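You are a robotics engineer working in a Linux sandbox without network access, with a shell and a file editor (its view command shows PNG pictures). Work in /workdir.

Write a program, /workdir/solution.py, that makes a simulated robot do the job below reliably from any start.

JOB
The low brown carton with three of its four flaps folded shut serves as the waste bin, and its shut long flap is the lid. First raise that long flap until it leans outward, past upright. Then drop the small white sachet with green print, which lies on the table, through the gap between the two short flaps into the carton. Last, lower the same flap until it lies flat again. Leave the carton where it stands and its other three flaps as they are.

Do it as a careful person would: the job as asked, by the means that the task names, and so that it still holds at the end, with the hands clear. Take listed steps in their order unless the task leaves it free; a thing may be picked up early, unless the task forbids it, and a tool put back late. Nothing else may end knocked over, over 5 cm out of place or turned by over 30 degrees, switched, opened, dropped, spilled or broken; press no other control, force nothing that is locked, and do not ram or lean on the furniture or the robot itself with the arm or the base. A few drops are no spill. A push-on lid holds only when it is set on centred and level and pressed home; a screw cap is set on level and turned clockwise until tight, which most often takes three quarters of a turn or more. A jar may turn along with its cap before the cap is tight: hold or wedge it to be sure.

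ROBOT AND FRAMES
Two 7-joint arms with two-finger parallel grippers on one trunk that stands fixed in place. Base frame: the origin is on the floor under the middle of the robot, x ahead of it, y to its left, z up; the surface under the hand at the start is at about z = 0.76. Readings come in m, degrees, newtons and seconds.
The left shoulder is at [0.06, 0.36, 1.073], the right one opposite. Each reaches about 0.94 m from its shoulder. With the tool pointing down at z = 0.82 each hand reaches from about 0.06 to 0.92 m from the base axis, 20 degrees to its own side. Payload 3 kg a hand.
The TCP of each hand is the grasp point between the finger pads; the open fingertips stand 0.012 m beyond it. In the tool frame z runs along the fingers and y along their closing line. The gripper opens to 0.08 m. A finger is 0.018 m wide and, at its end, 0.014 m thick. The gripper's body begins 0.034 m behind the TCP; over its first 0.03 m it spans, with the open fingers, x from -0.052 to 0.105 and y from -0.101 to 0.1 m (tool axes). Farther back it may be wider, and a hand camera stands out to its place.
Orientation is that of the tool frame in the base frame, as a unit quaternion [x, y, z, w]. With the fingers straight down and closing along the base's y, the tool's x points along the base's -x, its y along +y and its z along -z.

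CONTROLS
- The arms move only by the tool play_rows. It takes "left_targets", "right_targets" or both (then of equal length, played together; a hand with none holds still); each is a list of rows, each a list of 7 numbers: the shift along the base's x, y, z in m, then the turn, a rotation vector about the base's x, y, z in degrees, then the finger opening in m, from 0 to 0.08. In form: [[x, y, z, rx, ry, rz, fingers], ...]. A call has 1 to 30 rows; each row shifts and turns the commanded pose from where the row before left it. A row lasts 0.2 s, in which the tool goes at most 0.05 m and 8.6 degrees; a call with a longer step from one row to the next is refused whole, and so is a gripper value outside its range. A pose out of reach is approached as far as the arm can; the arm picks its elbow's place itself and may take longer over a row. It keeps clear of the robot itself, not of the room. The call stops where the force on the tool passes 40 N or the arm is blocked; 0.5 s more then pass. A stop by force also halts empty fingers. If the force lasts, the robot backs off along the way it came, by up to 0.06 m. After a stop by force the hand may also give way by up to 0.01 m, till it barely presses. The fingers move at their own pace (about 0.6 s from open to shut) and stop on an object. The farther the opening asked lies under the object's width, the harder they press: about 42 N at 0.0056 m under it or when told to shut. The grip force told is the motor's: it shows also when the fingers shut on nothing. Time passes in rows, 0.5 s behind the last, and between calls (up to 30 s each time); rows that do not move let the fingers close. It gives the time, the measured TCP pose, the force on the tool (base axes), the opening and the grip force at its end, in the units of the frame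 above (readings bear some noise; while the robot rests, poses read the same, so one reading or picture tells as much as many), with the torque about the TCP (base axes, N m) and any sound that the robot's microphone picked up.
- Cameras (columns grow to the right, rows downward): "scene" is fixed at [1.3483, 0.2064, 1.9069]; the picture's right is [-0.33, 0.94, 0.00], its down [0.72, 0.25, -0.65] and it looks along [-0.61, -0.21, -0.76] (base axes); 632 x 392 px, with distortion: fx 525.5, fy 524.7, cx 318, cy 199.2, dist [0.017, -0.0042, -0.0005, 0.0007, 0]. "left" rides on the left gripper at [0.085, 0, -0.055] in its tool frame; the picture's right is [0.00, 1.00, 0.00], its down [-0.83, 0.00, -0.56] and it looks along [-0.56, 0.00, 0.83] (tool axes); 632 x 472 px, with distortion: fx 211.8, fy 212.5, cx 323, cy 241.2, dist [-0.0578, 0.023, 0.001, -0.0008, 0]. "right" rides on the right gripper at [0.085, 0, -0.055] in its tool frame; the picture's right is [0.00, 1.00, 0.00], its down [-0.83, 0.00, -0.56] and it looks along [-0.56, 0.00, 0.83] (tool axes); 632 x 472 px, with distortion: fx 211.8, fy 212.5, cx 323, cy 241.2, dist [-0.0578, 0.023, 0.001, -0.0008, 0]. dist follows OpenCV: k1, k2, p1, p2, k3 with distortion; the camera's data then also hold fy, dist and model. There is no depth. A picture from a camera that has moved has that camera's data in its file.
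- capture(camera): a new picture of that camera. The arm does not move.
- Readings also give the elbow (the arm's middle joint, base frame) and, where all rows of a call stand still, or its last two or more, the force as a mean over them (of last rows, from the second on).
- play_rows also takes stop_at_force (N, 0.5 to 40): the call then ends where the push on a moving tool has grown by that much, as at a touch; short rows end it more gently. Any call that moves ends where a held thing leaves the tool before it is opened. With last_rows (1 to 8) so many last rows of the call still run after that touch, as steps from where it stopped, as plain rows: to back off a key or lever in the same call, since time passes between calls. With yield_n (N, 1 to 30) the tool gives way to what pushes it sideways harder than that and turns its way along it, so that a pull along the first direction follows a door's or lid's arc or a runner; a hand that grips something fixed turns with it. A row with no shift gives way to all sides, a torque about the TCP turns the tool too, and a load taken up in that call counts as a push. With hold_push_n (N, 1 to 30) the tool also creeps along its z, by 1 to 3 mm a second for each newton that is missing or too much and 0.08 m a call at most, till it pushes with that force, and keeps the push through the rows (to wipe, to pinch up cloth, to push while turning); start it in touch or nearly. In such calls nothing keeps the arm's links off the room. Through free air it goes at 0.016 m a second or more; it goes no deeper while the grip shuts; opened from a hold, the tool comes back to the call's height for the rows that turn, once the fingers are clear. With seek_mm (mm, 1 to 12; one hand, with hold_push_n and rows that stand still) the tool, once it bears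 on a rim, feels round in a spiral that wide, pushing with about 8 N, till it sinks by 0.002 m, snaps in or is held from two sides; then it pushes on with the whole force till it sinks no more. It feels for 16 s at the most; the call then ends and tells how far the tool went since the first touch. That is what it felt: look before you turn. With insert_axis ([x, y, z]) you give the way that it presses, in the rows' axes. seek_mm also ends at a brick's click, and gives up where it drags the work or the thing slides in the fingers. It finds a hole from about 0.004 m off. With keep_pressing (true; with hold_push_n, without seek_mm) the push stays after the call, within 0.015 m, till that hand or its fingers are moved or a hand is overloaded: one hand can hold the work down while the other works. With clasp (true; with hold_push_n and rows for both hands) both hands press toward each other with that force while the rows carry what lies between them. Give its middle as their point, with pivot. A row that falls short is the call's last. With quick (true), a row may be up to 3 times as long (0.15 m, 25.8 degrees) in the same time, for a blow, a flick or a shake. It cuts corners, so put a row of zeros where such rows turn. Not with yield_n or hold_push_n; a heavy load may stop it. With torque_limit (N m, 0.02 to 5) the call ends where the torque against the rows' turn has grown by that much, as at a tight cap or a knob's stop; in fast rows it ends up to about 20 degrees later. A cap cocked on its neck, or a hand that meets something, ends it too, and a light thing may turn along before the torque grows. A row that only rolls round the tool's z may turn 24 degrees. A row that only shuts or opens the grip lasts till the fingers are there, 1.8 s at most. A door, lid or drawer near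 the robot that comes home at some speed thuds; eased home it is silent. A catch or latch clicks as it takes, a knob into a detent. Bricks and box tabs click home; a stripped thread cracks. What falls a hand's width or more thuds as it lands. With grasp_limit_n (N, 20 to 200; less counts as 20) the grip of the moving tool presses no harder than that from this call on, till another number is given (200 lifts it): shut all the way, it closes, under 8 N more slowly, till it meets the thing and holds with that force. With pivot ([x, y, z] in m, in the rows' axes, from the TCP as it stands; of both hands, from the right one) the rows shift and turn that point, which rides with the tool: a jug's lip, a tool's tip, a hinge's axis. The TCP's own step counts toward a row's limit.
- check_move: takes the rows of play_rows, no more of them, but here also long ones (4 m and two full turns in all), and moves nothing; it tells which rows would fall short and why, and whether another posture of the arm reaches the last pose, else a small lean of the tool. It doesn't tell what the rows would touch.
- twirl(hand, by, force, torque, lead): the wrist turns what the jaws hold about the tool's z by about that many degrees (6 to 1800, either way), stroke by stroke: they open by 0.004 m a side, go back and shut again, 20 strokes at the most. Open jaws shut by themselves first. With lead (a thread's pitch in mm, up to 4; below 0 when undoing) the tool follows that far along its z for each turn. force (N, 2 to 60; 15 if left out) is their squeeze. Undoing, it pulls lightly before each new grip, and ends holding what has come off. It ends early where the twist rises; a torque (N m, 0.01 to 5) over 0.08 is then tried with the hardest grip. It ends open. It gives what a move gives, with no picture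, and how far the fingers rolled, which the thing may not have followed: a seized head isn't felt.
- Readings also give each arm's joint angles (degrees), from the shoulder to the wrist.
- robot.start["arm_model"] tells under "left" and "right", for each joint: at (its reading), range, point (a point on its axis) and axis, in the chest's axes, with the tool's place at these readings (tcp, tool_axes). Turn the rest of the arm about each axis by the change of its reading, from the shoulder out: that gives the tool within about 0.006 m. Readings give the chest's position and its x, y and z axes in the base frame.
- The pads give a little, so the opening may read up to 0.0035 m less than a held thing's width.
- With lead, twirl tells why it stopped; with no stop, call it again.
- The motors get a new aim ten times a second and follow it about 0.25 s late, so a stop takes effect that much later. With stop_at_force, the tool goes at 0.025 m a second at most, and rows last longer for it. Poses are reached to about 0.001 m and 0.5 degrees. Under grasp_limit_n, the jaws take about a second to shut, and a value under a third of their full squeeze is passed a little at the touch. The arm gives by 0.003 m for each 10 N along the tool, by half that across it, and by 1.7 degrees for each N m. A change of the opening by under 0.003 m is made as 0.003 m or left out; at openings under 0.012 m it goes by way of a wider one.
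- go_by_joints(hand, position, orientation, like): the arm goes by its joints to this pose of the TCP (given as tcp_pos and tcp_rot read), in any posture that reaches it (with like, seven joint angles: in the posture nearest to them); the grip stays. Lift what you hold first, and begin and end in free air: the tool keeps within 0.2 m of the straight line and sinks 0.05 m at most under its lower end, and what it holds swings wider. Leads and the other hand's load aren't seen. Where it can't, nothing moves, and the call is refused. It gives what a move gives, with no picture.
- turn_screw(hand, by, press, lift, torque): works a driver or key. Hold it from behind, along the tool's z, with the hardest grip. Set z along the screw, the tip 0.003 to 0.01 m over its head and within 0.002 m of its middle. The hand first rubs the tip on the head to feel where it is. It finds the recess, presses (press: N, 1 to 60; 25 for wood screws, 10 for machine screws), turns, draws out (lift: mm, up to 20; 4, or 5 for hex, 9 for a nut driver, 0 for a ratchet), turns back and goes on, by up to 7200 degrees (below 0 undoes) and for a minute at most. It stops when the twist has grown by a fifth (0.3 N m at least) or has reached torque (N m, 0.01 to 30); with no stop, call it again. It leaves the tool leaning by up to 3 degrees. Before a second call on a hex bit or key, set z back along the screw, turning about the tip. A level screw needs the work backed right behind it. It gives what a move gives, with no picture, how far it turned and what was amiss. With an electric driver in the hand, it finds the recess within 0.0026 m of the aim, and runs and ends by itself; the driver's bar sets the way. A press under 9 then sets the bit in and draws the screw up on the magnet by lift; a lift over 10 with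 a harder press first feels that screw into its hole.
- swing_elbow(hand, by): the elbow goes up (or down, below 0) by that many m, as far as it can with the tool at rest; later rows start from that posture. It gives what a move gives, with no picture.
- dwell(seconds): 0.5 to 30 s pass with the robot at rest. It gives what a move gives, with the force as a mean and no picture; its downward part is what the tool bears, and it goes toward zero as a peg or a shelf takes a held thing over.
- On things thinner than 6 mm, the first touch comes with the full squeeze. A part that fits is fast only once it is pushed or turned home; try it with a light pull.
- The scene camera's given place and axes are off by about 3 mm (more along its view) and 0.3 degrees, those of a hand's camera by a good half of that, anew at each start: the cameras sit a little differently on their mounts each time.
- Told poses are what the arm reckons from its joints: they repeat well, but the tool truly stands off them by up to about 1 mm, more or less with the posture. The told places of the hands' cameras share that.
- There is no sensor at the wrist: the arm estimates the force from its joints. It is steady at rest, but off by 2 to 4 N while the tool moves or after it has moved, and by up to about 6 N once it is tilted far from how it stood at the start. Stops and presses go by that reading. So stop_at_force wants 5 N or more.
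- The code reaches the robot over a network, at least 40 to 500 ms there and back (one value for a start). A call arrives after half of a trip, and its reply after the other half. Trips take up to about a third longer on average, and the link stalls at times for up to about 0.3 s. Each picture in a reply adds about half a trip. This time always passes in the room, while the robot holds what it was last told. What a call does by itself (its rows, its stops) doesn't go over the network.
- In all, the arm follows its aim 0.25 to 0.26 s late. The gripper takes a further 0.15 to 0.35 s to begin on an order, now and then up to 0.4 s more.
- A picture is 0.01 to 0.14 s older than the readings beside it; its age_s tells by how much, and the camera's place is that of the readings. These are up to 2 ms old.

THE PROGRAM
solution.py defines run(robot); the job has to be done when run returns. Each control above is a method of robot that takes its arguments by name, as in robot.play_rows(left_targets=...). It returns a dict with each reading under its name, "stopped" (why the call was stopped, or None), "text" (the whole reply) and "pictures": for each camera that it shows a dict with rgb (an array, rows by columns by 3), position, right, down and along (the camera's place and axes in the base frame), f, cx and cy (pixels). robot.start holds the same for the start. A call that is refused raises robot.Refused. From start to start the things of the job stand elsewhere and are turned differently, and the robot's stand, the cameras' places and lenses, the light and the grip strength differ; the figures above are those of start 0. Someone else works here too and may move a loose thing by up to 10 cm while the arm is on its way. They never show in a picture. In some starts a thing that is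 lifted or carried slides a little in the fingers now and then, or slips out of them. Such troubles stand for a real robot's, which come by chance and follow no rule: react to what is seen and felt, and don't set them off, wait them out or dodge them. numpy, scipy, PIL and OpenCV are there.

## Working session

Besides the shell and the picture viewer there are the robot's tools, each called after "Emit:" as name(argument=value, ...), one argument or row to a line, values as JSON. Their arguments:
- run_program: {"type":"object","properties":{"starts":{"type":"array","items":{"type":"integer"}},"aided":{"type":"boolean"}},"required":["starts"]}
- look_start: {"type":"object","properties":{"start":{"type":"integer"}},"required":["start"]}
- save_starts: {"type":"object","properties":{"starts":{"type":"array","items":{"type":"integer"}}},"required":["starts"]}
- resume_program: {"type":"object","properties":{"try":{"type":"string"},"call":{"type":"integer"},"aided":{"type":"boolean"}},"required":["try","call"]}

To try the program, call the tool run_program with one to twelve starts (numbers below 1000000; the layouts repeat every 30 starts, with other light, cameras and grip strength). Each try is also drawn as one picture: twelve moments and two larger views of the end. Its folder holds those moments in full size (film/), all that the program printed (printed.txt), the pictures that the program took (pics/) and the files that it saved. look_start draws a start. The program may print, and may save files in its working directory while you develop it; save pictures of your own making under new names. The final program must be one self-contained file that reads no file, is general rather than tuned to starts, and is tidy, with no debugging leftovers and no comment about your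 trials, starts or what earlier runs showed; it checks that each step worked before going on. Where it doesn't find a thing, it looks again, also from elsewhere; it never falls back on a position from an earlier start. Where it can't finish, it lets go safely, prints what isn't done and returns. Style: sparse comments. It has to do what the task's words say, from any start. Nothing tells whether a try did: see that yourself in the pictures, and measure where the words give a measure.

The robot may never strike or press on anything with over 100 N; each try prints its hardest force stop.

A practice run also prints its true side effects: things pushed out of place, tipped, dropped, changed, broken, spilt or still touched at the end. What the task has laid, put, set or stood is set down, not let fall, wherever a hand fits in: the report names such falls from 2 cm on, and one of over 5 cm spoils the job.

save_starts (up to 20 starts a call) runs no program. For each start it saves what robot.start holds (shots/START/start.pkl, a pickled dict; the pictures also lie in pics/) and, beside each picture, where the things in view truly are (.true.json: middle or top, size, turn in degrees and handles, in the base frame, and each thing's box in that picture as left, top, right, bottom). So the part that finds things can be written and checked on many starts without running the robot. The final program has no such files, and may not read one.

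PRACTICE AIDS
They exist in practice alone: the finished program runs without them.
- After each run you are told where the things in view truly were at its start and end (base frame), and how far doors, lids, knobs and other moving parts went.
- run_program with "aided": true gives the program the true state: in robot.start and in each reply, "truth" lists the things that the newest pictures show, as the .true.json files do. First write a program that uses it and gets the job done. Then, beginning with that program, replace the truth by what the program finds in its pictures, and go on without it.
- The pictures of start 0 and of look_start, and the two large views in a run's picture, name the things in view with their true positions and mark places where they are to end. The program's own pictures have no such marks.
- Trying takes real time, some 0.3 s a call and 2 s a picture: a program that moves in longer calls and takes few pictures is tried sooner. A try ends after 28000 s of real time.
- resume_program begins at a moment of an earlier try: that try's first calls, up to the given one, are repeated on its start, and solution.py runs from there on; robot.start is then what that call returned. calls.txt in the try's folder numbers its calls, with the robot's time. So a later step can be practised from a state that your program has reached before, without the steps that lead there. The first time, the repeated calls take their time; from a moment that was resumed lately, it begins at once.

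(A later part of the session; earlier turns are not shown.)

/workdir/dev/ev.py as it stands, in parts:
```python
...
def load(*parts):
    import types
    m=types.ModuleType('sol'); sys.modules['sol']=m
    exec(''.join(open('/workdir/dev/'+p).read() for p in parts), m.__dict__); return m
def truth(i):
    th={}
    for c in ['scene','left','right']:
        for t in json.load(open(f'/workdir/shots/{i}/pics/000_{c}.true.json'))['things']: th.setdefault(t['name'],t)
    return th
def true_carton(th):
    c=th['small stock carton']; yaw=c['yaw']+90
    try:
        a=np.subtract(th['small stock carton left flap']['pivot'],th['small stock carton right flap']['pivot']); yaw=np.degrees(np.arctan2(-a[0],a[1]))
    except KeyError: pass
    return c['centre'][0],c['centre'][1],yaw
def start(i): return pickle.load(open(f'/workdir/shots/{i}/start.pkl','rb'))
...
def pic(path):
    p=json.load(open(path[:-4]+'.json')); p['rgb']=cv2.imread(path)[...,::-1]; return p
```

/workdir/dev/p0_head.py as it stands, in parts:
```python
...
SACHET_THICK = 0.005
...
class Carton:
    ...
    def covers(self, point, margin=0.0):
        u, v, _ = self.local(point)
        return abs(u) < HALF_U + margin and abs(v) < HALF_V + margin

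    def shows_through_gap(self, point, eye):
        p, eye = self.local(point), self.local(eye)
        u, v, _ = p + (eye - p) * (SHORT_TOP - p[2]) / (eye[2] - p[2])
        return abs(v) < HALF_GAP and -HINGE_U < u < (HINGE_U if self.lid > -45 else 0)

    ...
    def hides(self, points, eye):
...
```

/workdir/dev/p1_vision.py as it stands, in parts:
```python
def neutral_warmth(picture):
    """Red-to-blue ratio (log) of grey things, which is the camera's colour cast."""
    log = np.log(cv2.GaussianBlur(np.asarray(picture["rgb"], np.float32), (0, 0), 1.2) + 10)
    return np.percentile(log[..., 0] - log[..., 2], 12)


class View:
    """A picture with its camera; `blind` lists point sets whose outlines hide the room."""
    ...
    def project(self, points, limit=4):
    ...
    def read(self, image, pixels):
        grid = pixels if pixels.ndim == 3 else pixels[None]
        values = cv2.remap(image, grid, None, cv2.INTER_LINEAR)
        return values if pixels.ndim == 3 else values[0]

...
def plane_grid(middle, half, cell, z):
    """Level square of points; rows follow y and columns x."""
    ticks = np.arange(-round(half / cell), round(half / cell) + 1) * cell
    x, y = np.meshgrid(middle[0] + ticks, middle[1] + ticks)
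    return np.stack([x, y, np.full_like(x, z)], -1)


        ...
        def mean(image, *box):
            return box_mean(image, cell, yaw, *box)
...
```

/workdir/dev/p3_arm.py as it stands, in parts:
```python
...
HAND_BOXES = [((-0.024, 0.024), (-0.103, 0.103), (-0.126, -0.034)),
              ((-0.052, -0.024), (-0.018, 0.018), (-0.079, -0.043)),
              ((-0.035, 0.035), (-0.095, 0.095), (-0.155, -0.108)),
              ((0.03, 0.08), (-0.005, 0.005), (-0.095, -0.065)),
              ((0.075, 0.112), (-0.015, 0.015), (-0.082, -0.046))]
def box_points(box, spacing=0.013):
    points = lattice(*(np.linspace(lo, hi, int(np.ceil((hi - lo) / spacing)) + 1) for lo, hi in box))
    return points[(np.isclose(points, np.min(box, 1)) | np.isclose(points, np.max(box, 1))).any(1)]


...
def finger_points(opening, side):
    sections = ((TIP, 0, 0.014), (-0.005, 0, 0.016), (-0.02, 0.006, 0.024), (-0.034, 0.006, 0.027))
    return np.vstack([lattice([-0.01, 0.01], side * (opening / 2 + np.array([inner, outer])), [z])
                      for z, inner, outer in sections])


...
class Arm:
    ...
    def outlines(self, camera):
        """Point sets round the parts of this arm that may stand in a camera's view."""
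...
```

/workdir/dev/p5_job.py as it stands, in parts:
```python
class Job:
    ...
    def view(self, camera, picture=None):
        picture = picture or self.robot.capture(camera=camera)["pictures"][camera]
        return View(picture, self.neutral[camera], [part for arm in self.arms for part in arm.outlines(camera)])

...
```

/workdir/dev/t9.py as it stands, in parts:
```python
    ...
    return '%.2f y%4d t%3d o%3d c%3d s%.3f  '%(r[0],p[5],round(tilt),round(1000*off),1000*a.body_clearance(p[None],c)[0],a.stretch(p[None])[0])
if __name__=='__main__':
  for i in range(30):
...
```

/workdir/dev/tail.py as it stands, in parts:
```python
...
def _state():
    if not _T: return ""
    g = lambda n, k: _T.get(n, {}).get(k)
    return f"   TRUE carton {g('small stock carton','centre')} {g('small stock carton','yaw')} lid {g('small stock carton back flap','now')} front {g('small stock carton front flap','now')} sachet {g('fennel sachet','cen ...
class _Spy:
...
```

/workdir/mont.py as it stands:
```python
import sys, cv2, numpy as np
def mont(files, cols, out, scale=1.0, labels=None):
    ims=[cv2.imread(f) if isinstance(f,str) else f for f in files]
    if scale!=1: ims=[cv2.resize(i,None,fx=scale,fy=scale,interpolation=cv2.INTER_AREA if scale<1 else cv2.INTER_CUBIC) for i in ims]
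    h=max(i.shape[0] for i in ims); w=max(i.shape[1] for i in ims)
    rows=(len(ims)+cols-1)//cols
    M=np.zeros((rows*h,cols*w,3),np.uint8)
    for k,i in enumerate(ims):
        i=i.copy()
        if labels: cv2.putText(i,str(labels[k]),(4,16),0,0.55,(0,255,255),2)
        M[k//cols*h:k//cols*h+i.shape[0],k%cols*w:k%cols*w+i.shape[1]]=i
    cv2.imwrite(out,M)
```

```bash
cd /workdir && python3 - <<'EOF'
from mont import mont
import cv2, numpy as np,glob
D='runs/007_start3/pics/'
ims=[cv2.imread(D+f) for f in ['027_left.png','065_left.png','050_right.png','045_scene.png','046_right.png','047_left.png']]
mont(ims,3,'v/a.png',0.8)
EOF
sed -e 's/TRUE carton \[[^]]*\] [-0-9.]* //; s/front 60.0 //; s/np.float..//g' runs/007_start13/printed.txt | grep -E "^   r|^>" | cut -c1-120 | head -26; python3 -c "
import pickle;s=pickle.load(open('/workdir/shots/13/start.pkl','rb'));print(s['arm_model']['right']['range'])"
```

```text
> find_sachet
   r t9.1 n12 [0.4207, -0.4189, 1.2196] F[1.6, 0.9, -1.0] o0.08 J[8, -36, -13, 130, -8, 85, -92] 
> pick
> close_in
> hold_aside
> raise_lid
   r t46.5 n10 [0.4035, -0.1016, 0.9903] F[0.0, 0.0, 0.6] o0.08 J[-10, -32, 53, 167, -15, 1, -34] 
   r t51.8 n10 [0.4775, -0.0985, 0.9127] F[-0.3, 1.1, 1.0] o0.08 J[-66, -30, 100, 157, -19, -18, -30] 
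   r t57.6 n26 [0.6669, -0.0773, 1.0447] F[-0.1, 1.4, 0.3] o0.08 J[-105, -18, 128, 123, -8, 8, -59] 
   r t59.3 n6 [0.603, -0.0843, 1.1209] F[-0.1, 1.1, -0.3] o0.08 J[-79, 13, 109, 126, -57, 30, -26] 
   r t61.9 n10 [0.42, -0.4201, 1.2206] F[1.7, 1.8, -1.2] o0.08 J[-115, 61, 137, 127, -38, 102, -60] 
> drop
> find_sachet
   r t125.3 n6 [0.4764, -0.355, 1.0283] F[0.3, 0.7, 0.0] o0.08 J[-104, 47, 117, 142, -54, 78, -52] 
   r t129.6 n8 [0.7237, -0.2031, 1.1004] F[-1.0, 1.2, -0.4] o0.08 J[-28, 44, 69, 77, -50, 92, -59] 
   r t130.8 n3 [0.7604, -0.1947, 1.0285] F[-0.5, 1.1, 0.6] o0.08 J[-21, 52, 62, 71, -54, 88, -59] 
   r t133.8 n2 [0.7611, -0.1959, 1.0997] F[0.0, 0.7, 0.0] o0.08 J[-18, 50, 64, 62, -53, 96, -62] 
   r t137.1 n14 [0.2789, -0.3753, 1.0285] F[2.0, 0.8, -0.6] o0.08 J[-130, 83, 142, 171, -47, 97, -52] 
   r t140.8 n7 [0.4198, -0.4202, 1.2201] F[-0.1, 0.4, -0.7] o0.08 J[-114, 61, 137, 126, -38, 103, -59] 
   r t148.0 n8 [0.5035, -0.6238, 1.029] F[-0.4, 1.7, 0.2] o0.08 J[-113, 63, 104, 127, -72, 87, -79] 
> lower_lid
   r t151.8 n12 [0.6184, -0.1809, 1.1] F[0.5, 0.1, -1.3] o0.08 J[-67, 51, 103, 121, -69, 66, -35] 
   r t156.9 n10 [0.6546, -0.1802, 1.0074] F[0.5, 0.6, -0.3] o0.08 J[-59, 54, 88, 120, -79, 58, -32] 
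   r t163.5 n30 [0.4457, -0.2, 0.9386] F[0.8, 0.5, 0.3] o0.08 J[-75, 56, 98, 144, -59, 70, -31] 
   r t165.7 n8 [0.4457, -0.1995, 0.9292] F[-0.1, -0.3, 2.2] o0.08 J[-74, 56, 97, 144, -60, 68, -31] stopped in row 8 (ri
   r t167.2 n5 [0.4515, -0.1998, 1.0288] F[-0.5, 0.1, -1.7] o0.08 J[-78, 57, 111, 138, -49, 80, -34] 
[[-164.0, 164.0], [-99.0, 99.0], [-164.0, 164.0], [6.0, 174.0], [-164.0, 164.0], [-33.0, 179.0], [-209.0, 119.0]]
```

View /workdir/v/a.png

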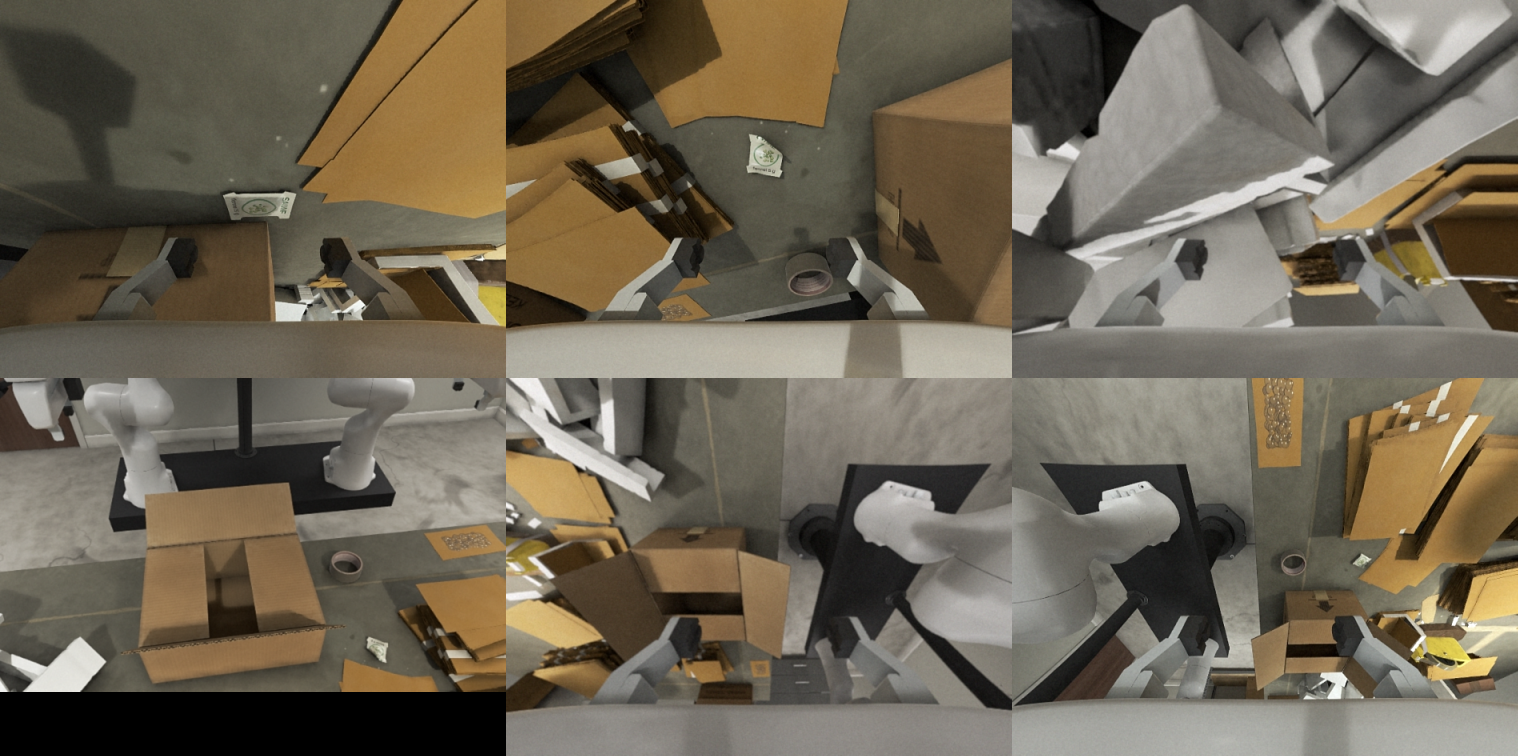

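```bash
cd /workdir/dev && cat > blob.py <<'EOF'
def blobs(view, middle, half, floor, cell):
    grid = plane_grid(middle, half, cell, floor + SACHET_THICK)
    pixels = view.project(grid)[0]
    free = view.read(view.free, pixels) > 0.99
    if not free.any():
        return
    red, green, blue = np.moveaxis(view.read(view.log, pixels), -1, 0)
    warmth = view.read(view.warmth, pixels)
    def disc(size):
        return cv2.getStructuringElement(cv2.MORPH_ELLIPSE, (2 * round(size / cell / 2) + 1,) * 2)
    pale = cv2.morphologyEx(np.where(free, blue, blue[free].min()), cv2.MORPH_CLOSE, disc(0.008))
    rise = cv2.morphologyEx(pale, cv2.MORPH_TOPHAT, disc(0.065))
    for level in (0.25, 0.45, 0.7):
        count, labels, stats, _ = cv2.connectedComponentsWithStats(cv2.morphologyEx((rise > level).astype(np.uint8), cv2.MORPH_OPEN, disc(0.006)))
        for i in range(1, count):
            x, y, w, h, area = stats[i]
            if not 3e-4 < area * cell ** 2 < 4.5e-3 or max(w, h) * cell > 0.1: continue
            m = round(0.014 / cell)
            box = np.s_[max(y - m, 0):y + h + m, max(x - m, 0):x + w + m]
            mask = labels[box] == i
            dist = cv2.distanceTransform((~mask).astype(np.uint8), cv2.DIST_L2, 5) * cell
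            ring = (dist > 0.003) & (dist < 0.011) & free[box]
            core = cv2.erode(mask.astype(np.uint8), disc(0.008)) > 0
            if ring.sum() < 5 or core.sum() < 4: continue
            (cx, cy), size, yaw = cv2.minAreaRect(grid[box][mask][:, :2].astype(np.float32))
            tint = (green - (red + blue) / 2)[box]; gr = (green - red)[box]
            yield dict(at=np.array([cx, cy, floor]), size=np.sort(size)[::-1] + cell, level=level, area=area * cell ** 2, fill=area * cell ** 2 / ((size[0] + cell) * (size[1] + cell)),
                       contrast=np.median(pale[box][mask]) - np.percentile(pale[box][ring], 80), warmth=np.median(warmth[box][core]),
                       spread=np.percentile(tint[core], 85) - np.percentile(tint[core], 15), tint=tint[core].mean() - view.tint0, gr=np.percentile(gr[core], 85) - np.percentile(gr[core], 15),
                       ringtint=np.median(tint[ring]) - view.tint0, ringfree=free[box][(dist > 0) & (dist < 0.006)].mean(), px=cell * view.picture['f'] / np.linalg.norm(view.eye - [cx, cy, floor]),
                       tex=blue[box][core].std(), corr=np.corrcoef(tint[core], blue[box][core])[0, 1],
                       crop=view.read(np.ascontiguousarray(view.picture['rgb']), view.project(plane_grid((cx, cy), 0.05, 0.0015, floor + SACHET_THICK))[0]))
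EOF
cat > data.py <<'EOF'
from ev import *
import glob, re, os
S=load('p0_head.py','p1_vision.py','p2_sachet.py','p3_arm.py','p4_plan.py','blob.py')
class R: pass
def tint0(p):
    log=np.log(cv2.GaussianBlur(np.asarray(p["rgb"],np.float32),(0,0),1.2)+10); w=log[...,0]-log[...,2]
    m=w<np.percentile(w,24); return np.median((log[...,1]-(log[...,0]+log[...,2])/2)[m])
def startviews(i):
    s=start(i); r=R(); r.start=s; A=[S.Arm(r,h) for h in ('left','right')]
    for c in ('scene','left','right'):
        v=S.View(s['pictures'][c],S.neutral_warmth(s['pictures'][c]),[o for a in A for o in a.outlines(c)]); v.tint0=tint0(s['pictures'][c]); yield c,v
def runview(D,f,opening=0.08):
    p=pic(D+f); c=f[4:-4]; blind=[]
    if c!='scene':
        A=np.array([p[k] for k in ('right','down','along')]); T=np.array([[0,1,0],[-0.83,0,-0.56],[-0.56,0,0.83]]); T/=np.linalg.norm(T,axis=1,keepdims=True)
        Rm=A.T@T; tcp=np.array(p['position'])-Rm@[0.085,0,-0.055]
        blind=[tcp+q@Rm.T for q in [S.finger_points(opening,s)*[1.15,1,1] for s in (-1,1)]+[S.box_points(S.HAND_BOXES[0])]]
    p0=pic(D+f'000_{c}.png'); v=S.View(p,S.neutral_warmth(p0),blind); v.tint0=tint0(p0); return v
EOF
cat > t10.py <<'EOF'
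from data import *
from multiprocessing import Pool
def do_start(i):
    out=[]; th=truth(i); ts=np.array(th['fennel sachet']['centre']); c=S.Carton(*true_carton(th))
    for cam,v in startviews(i):
        for b in S.blobs(v,(c.x,c.y),0.75,S.TABLE,0.003):
            b.update(src=f's{i}{cam[0]}',true=np.linalg.norm(b['at'][:2]-ts[:2])<0.02,inside=False)
            if not c.hides(b['at'][None]+[0,0,0.005],v.eye)[0]: out.append(b)
    return out
def do_run(D):
    out=[]; i=int(D.split('start')[1]); c=S.Carton(*true_carton(truth(i)),30)
    places=np.unique([eval(m) for m in re.findall(r'sachet (\[[^]]*\])',open(D+'/printed.txt').read())],axis=0); places=places[places[:,2]<0.8]
    for f in sorted(os.listdir(D+'/pics')):
        if not f.endswith('png') or f[:3]=='000' or int(f[:3])>100: continue
        v=runview(D+'/pics/',f)
        for b in S.blobs(v,(c.x,c.y),0.75,S.TABLE,0.003):
            ins=c.covers(b['at'])
            b.update(src=f'r{i}:{f[:5]}',true=np.linalg.norm(b['at'][:2]-places[:,:2],axis=1).min()<0.02,inside=ins)
            if (ins and c.shows_through_gap(b['at'],v.eye)) or not S.replace(c,lid=-90).hides(b['at'][None]+[0,0,0.005],v.eye)[0]: out.append(b)
    return out
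if __name__=='__main__':
    with Pool(os.cpu_count()) as P:
        B=sum(P.map(do_start,range(40)),[])+sum(P.map(do_run,sorted(glob.glob('/workdir/runs/00[67]_*'))),[])
    pickle.dump(B,open('blobs.pkl','wb')); print(len(B),sum(b['true'] for b in B),os.cpu_count())
EOF
time python3 t10.py && python3 - <<'EOF'
import pickle,numpy as np
B=pickle.load(open('/workdir/dev/blobs.pkl','rb'))
np.set_printoptions(precision=3,suppress=True,linewidth=200)
for name,sel in [('true',[b for b in B if b['true'] and not b['inside']]),('inside',[b for b in B if b['true'] and b['inside']]),('false',[b for b in B if not b['true'] and b['contrast']>0.3 and b['warmth']<0.3 and b['size'][0]>0.03 and b['fill']>0.55])]:
    print(name,len(sel))
    for k in 'contrast warmth spread tint gr ringtint fill tex corr ringfree'.split():
        print('  %-9s'%k,np.percentile([b[k] for b in sel],[0,1,5,25,50,75,95,99,100]))
EOF
```

```text
14446 509 2
true 468
  contrast  [-0.16   0.058  0.101  0.365  0.584  0.627  0.697  0.736  0.754]
  warmth    [-0.067 -0.041 -0.022 -0.     0.023  0.045  0.064  0.067  0.157]
  spread    [0.004 0.007 0.015 0.025 0.036 0.047 0.064 0.076 0.09 ]
  tint      [0.008 0.015 0.023 0.034 0.041 0.05  0.056 0.061 0.065]
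  gr        [0.004 0.008 0.011 0.025 0.032 0.041 0.059 0.075 0.077]
  ringtint  [0.016 0.021 0.026 0.038 0.043 0.047 0.052 0.058 0.062]
  fill      [0.339 0.375 0.443 0.652 0.842 0.874 0.894 0.901 0.933]
  tex       [0.025 0.032 0.05  0.073 0.092 0.115 0.165 0.212 0.245]
  corr      [-0.969 -0.946 -0.899 -0.783 -0.716 -0.571 -0.192  0.064  0.243]
  ringfree  [0.718 1.    1.    1.    1.    1.    1.    1.    1.   ]
inside 41
  contrast  [-0.081 -0.079  0.081  0.291  0.436  0.524  0.652  0.699  0.719]
  warmth    [0.125 0.127 0.144 0.183 0.203 0.237 0.272 0.279 0.282]
  spread    [0.024 0.026 0.031 0.038 0.047 0.051 0.062 0.065 0.065]
  tint      [0.044 0.044 0.046 0.055 0.059 0.063 0.067 0.069 0.069]
  gr        [0.029 0.031 0.034 0.049 0.053 0.069 0.095 0.101 0.105]
  ringtint  [0.03  0.033 0.038 0.046 0.053 0.064 0.071 0.074 0.075]
  fill      [0.438 0.468 0.527 0.601 0.662 0.736 0.824 0.856 0.874]
  tex       [0.041 0.05  0.073 0.12  0.141 0.199 0.259 0.274 0.282]
  corr      [-0.756 -0.732 -0.664 -0.617 -0.551 -0.37  -0.152 -0.084 -0.045]
  ringfree  [1. 1. 1. 1. 1. 1. 1. 1. 1.]
false 2371
  contrast  [0.3   0.303 0.316 0.378 0.462 0.59  0.783 1.052 1.259]
  warmth    [-0.122 -0.074 -0.053 -0.025 -0.004  0.053  0.178  0.258  0.3  ]
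  spread    [0.001 0.002 0.003 0.005 0.008 0.012 0.034 0.105 0.243]
  tint      [-0.042 -0.019 -0.012 -0.005  0.001  0.01   0.026  0.064  0.106]
  gr        [0.001 0.002 0.004 0.006 0.01  0.02  0.061 0.146 0.229]
  ringtint  [-0.022 -0.01  -0.001  0.014  0.025  0.071  0.146  0.291  0.328]
  fill      [0.551 0.555 0.577 0.645 0.709 0.768 0.827 0.883 0.95 ]
  tex       [0.005 0.009 0.019 0.049 0.082 0.13  0.239 0.348 0.568]
  corr      [-0.997 -0.966 -0.935 -0.791 -0.611 -0.36   0.055  0.454  0.881]
  ringfree  [0.308 0.467 0.562 0.961 1.    1.    1.    1.    1.   ]
real	0m51.432s
user	1m32.465s
sys	0m2.615s
```

```bash
cd /workdir/dev && cat > t11.py <<'EOF'
from ev import *
B=pickle.load(open('blobs.pkl','rb'))
def ok(b): return b['contrast']>0.25 and b['warmth']<(0.32 if b['inside'] else 0.13) and b['tint']>0.018 and b['spread']>0.011 and 0.03<b['size'][0]<0.085 and b['size'][1]<0.065 and b['fill']>0.5 and b['ringfree']>0.9
F=[b for b in B if not b['true'] and ok(b)]
src={b['src'] for b in B if b['true']}; got={b['src'] for b in B if b['true'] and ok(b)}
print('false',len(F),'recall',len(got),len(src),sorted(src-got))
seen=set(); ims=[];lab=[]
for b in F:
    k=(b['src'],*np.round(b['at'][:2],2))
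    if k in seen: continue
    seen.add(k); ims.append(cv2.resize(b['crop'][...,::-1],(150,150))); lab.append(b['src'])
    print(b['src'],np.round(b['at'][:2],2),np.round(b['size'],3),*['%s %.3f'%(k,b[k]) for k in 'contrast warmth spread tint fill corr px'.split()])
for s in sorted(src-got):
    b=max([b for b in B if b['true'] and b['src']==s],key=lambda b:b['contrast']); ims.append(cv2.resize(b['crop'][...,::-1],(150,150))); lab.append('MISS'+s)
    print('MISS',b['src'],np.round(b['size'],3),*['%s %.3f'%(k,b[k]) for k in 'contrast warmth spread tint fill ringfree px'.split()])
mont(ims[:60],10,'../v/a.png',1,lab)
EOF
python3 t11.py | head -60
```

```text
false 74 recall 178 183 ['r0:050_s', 'r13:005_r', 'r17:019_r', 'r17:051_s', 'r25:024_s']
s1s [0.8  0.32] [0.039 0.021] contrast 0.408 warmth 0.130 spread 0.022 tint 0.026 fill 0.813 corr 0.638 px 1.163
s2s [0.84 0.36] [0.042 0.024] contrast 0.614 warmth 0.075 spread 0.016 tint 0.025 fill 0.723 corr -0.153 px 1.178
s2l [ 1.33 -0.65] [0.06  0.018] contrast 0.343 warmth 0.008 spread 0.028 tint 0.019 fill 0.625 corr -0.754 px 0.506
s2l [0.83 0.35] [0.075 0.038] contrast 0.445 warmth 0.080 spread 0.014 tint 0.020 fill 0.558 corr -0.584 px 1.002
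s2l [0.87 0.54] [0.078 0.027] contrast 0.652 warmth 0.127 spread 0.015 tint 0.019 fill 0.684 corr -0.920 px 0.872
s2r [ 1.32 -0.24] [0.057 0.045] contrast 0.411 warmth 0.122 spread 0.085 tint 0.043 fill 0.747 corr -0.719 px 0.601
s3l [0.85 0.36] [0.045 0.027] contrast 0.609 warmth 0.126 spread 0.012 tint 0.018 fill 0.807 corr -0.402 px 0.959
s3r [ 1.34 -0.25] [0.051 0.051] contrast 0.344 warmth 0.128 spread 0.074 tint 0.035 fill 0.713 corr -0.788 px 0.584
s4l [0.89 0.35] [0.048 0.03 ] contrast 0.430 warmth 0.095 spread 0.011 tint 0.021 fill 0.844 corr -0.436 px 0.986
s4r [ 1.36 -0.24] [0.042 0.027] contrast 0.566 warmth 0.069 spread 0.030 tint 0.019 fill 0.913 corr -0.757 px 0.603
s7s [ 1.07 -0.29] [0.033 0.018] contrast 0.390 warmth 0.086 spread 0.033 tint 0.032 fill 0.773 corr -0.585 px 1.160
s10l [0.9  0.42] [0.06  0.031] contrast 0.477 warmth 0.103 spread 0.014 tint 0.020 fill 0.763 corr -0.678 px 0.948
s16r [ 1.33 -0.17] [0.061 0.041] contrast 0.456 warmth 0.095 spread 0.090 tint 0.034 fill 0.651 corr -0.725 px 0.573
s17r [1.18 0.88] [0.045 0.043] contrast 0.440 warmth 0.110 spread 0.037 tint 0.027 fill 0.775 corr -0.658 px 0.484
s18l [0.89 0.39] [0.064 0.052] contrast 0.310 warmth 0.091 spread 0.018 tint 0.025 fill 0.531 corr -0.603 px 1.018
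s19s [ 1.16 -0.38] [0.03  0.021] contrast 0.425 warmth 0.098 spread 0.028 tint 0.033 fill 0.857 corr -0.847 px 1.140
s19r [ 1.38 -0.22] [0.045 0.03 ] contrast 0.598 warmth 0.109 spread 0.041 tint 0.022 fill 0.807 corr -0.849 px 0.627
s21r [ 1.1  -0.17] [0.083 0.04 ] contrast 0.440 warmth 0.098 spread 0.065 tint 0.029 fill 0.584 corr -0.714 px 0.714
s22l [0.9  0.36] [0.048 0.03 ] contrast 0.453 warmth 0.102 spread 0.024 tint 0.020 fill 0.806 corr -0.288 px 0.891
s25r [ 1.36 -0.21] [0.047 0.04 ] contrast 0.489 warmth 0.083 spread 0.037 tint 0.024 fill 0.757 corr -0.755 px 0.615
s26r [0.72 0.14] [0.051 0.027] contrast 0.509 warmth 0.019 spread 0.013 tint 0.020 fill 0.850 corr -0.691 px 0.849
s27s [ 1.16 -0.26] [0.03  0.021] contrast 0.421 warmth 0.070 spread 0.035 tint 0.024 fill 0.800 corr -0.739 px 1.097
s28s [ 1.17 -0.28] [0.03  0.018] contrast 0.390 warmth 0.092 spread 0.019 tint 0.031 fill 0.817 corr -0.425 px 0.989
s28r [ 1.36 -0.18] [0.042 0.018] contrast 0.490 warmth 0.125 spread 0.033 tint 0.025 fill 0.810 corr -0.865 px 0.558
s29s [0.8  0.43] [0.033 0.024] contrast 0.268 warmth 0.103 spread 0.021 tint 0.021 fill 0.716 corr 0.390 px 1.332
s30s [0.79 0.38] [0.03  0.018] contrast 0.250 warmth 0.114 spread 0.026 tint 0.021 fill 0.700 corr -0.052 px 1.150
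s30l [ 1.33 -0.64] [0.065 0.037] contrast 0.381 warmth 0.001 spread 0.012 tint 0.020 fill 0.740 corr -0.718 px 0.464
s31r [ 1.34 -0.25] [0.051 0.039] contrast 0.363 warmth 0.082 spread 0.057 tint 0.029 fill 0.778 corr -0.813 px 0.622
s32l [0.84 0.36] [0.051 0.03 ] contrast 0.466 warmth 0.096 spread 0.017 tint 0.021 fill 0.824 corr -0.549 px 0.907
s33r [ 1.32 -0.22] [0.045 0.042] contrast 0.424 warmth 0.063 spread 0.031 tint 0.018 fill 0.762 corr -0.761 px 0.642
s35l [0.89 0.42] [0.048 0.024] contrast 0.659 warmth 0.078 spread 0.019 tint 0.022 fill 0.805 corr -0.274 px 0.915
s35r [ 1.25 -0.3 ] [0.063 0.022] contrast 0.256 warmth 0.032 spread 0.021 tint 0.023 fill 0.745 corr -0.850 px 0.638
s36r [0.82 0.14] [0.055 0.028] contrast 0.468 warmth 0.017 spread 0.016 tint 0.024 fill 0.815 corr -0.568 px 0.879
s37s [0.77 0.57] [0.075 0.024] contrast 0.492 warmth 0.089 spread 0.020 tint 0.020 fill 0.690 corr -0.852 px 1.055
s39l [0.91 0.37] [0.054 0.036] contrast 0.431 warmth 0.112 spread 0.020 tint 0.020 fill 0.731 corr -0.750 px 0.896
r0:049_r [ 1.34 -0.31] [0.05  0.023] contrast 0.323 warmth 0.084 spread 0.040 tint 0.030 fill 0.591 corr -0.155 px 0.895
r2:004_s [0.8  0.54] [0.083 0.028] contrast 0.595 warmth 0.097 spread 0.014 tint 0.023 fill 0.688 corr -0.595 px 1.047
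r2:004_s [0.84 0.36] [0.043 0.028] contrast 0.575 warmth 0.069 spread 0.018 tint 0.027 fill 0.638 corr -0.463 px 1.179
r2:010_s [0.84 0.36] [0.045 0.024] contrast 0.533 warmth 0.083 spread 0.016 tint 0.023 fill 0.717 corr -0.614 px 1.177
r2:017_s [0.75 0.33] [0.049 0.024] contrast 0.311 warmth 0.116 spread 0.015 tint 0.021 fill 0.696 corr -0.237 px 1.167
r2:017_s [0.81 0.54] [0.072 0.024] contrast 0.646 warmth 0.080 spread 0.012 tint 0.020 fill 0.714 corr -0.784 px 1.046
r2:017_s [0.84 0.36] [0.045 0.024] contrast 0.593 warmth 0.066 spread 0.012 tint 0.024 fill 0.692 corr 0.492 px 1.177
r2:017_s [0.81 0.55] [0.06  0.018] contrast 0.644 warmth 0.054 spread 0.011 tint 0.019 fill 0.792 corr -0.759 px 1.042
r2:023_s [0.81 0.54] [0.072 0.024] contrast 0.618 warmth 0.077 spread 0.012 tint 0.022 fill 0.708 corr -0.723 px 1.046
r2:023_s [0.83 0.36] [0.045 0.027] contrast 0.620 warmth 0.080 spread 0.016 tint 0.022 fill 0.631 corr -0.550 px 1.177
r2:038_s [0.75 0.33] [0.03  0.021] contrast 0.376 warmth 0.097 spread 0.023 tint 0.024 fill 0.743 corr 0.092 px 1.170
r2:038_s [0.84 0.36] [0.045 0.024] contrast 0.557 warmth 0.065 spread 0.013 tint 0.018 fill 0.700 corr 0.153 px 1.177
r2:055_s [0.81 0.55] [0.069 0.024] contrast 0.642 warmth 0.077 spread 0.013 tint 0.019 fill 0.723 corr -0.548 px 1.045
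r2:055_s [0.84 0.36] [0.045 0.024] contrast 0.587 warmth 0.076 spread 0.013 tint 0.023 fill 0.700 corr -0.455 px 1.177
r2:078_r [ 1.24 -0.34] [0.06  0.031] contrast 0.374 warmth 0.055 spread 0.022 tint 0.022 fill 0.643 corr -0.321 px 0.980
r2:079_s [0.75 0.33] [0.03  0.018] contrast 0.431 warmth 0.111 spread 0.027 tint 0.030 fill 0.833 corr -0.212 px 1.168
r2:079_s [0.84 0.36] [0.045 0.024] contrast 0.558 warmth 0.074 spread 0.013 tint 0.022 fill 0.717 corr 0.052 px 1.177
r2:087_s [0.81 0.54] [0.072 0.024] contrast 0.645 warmth 0.083 spread 0.012 tint 0.021 fill 0.729 corr -0.600 px 1.046
r2:087_s [0.75 0.33] [0.03  0.021] contrast 0.362 warmth 0.097 spread 0.019 tint 0.020 fill 0.743 corr -0.302 px 1.170
r2:087_s [0.84 0.36] [0.048 0.024] contrast 0.539 warmth 0.068 spread 0.017 tint 0.021 fill 0.664 corr -0.585 px 1.178
r13:010_s [0.69 0.38] [0.034 0.02 ] contrast 0.339 warmth 0.113 spread 0.026 tint 0.030 fill 0.721 corr -0.257 px 1.324
r13:025_s [0.7  0.38] [0.033 0.021] contrast 0.318 warmth 0.118 spread 0.020 tint 0.019 fill 0.740 corr -0.141 px 1.325
r13:060_l [0.71 0.38] [0.037 0.031] contrast 0.495 warmth 0.109 spread 0.023 tint 0.020 fill 0.629 corr -0.143 px 1.336
r13:096_s [0.7  0.38] [0.033 0.021] contrast 0.286 warmth 0.127 spread 0.021 tint 0.024 fill 0.727 corr -0.287 px 1.325Exception ignored on flushing sys.stdout:
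BrokenPipeError: [Errno 32] Broken pipe
```

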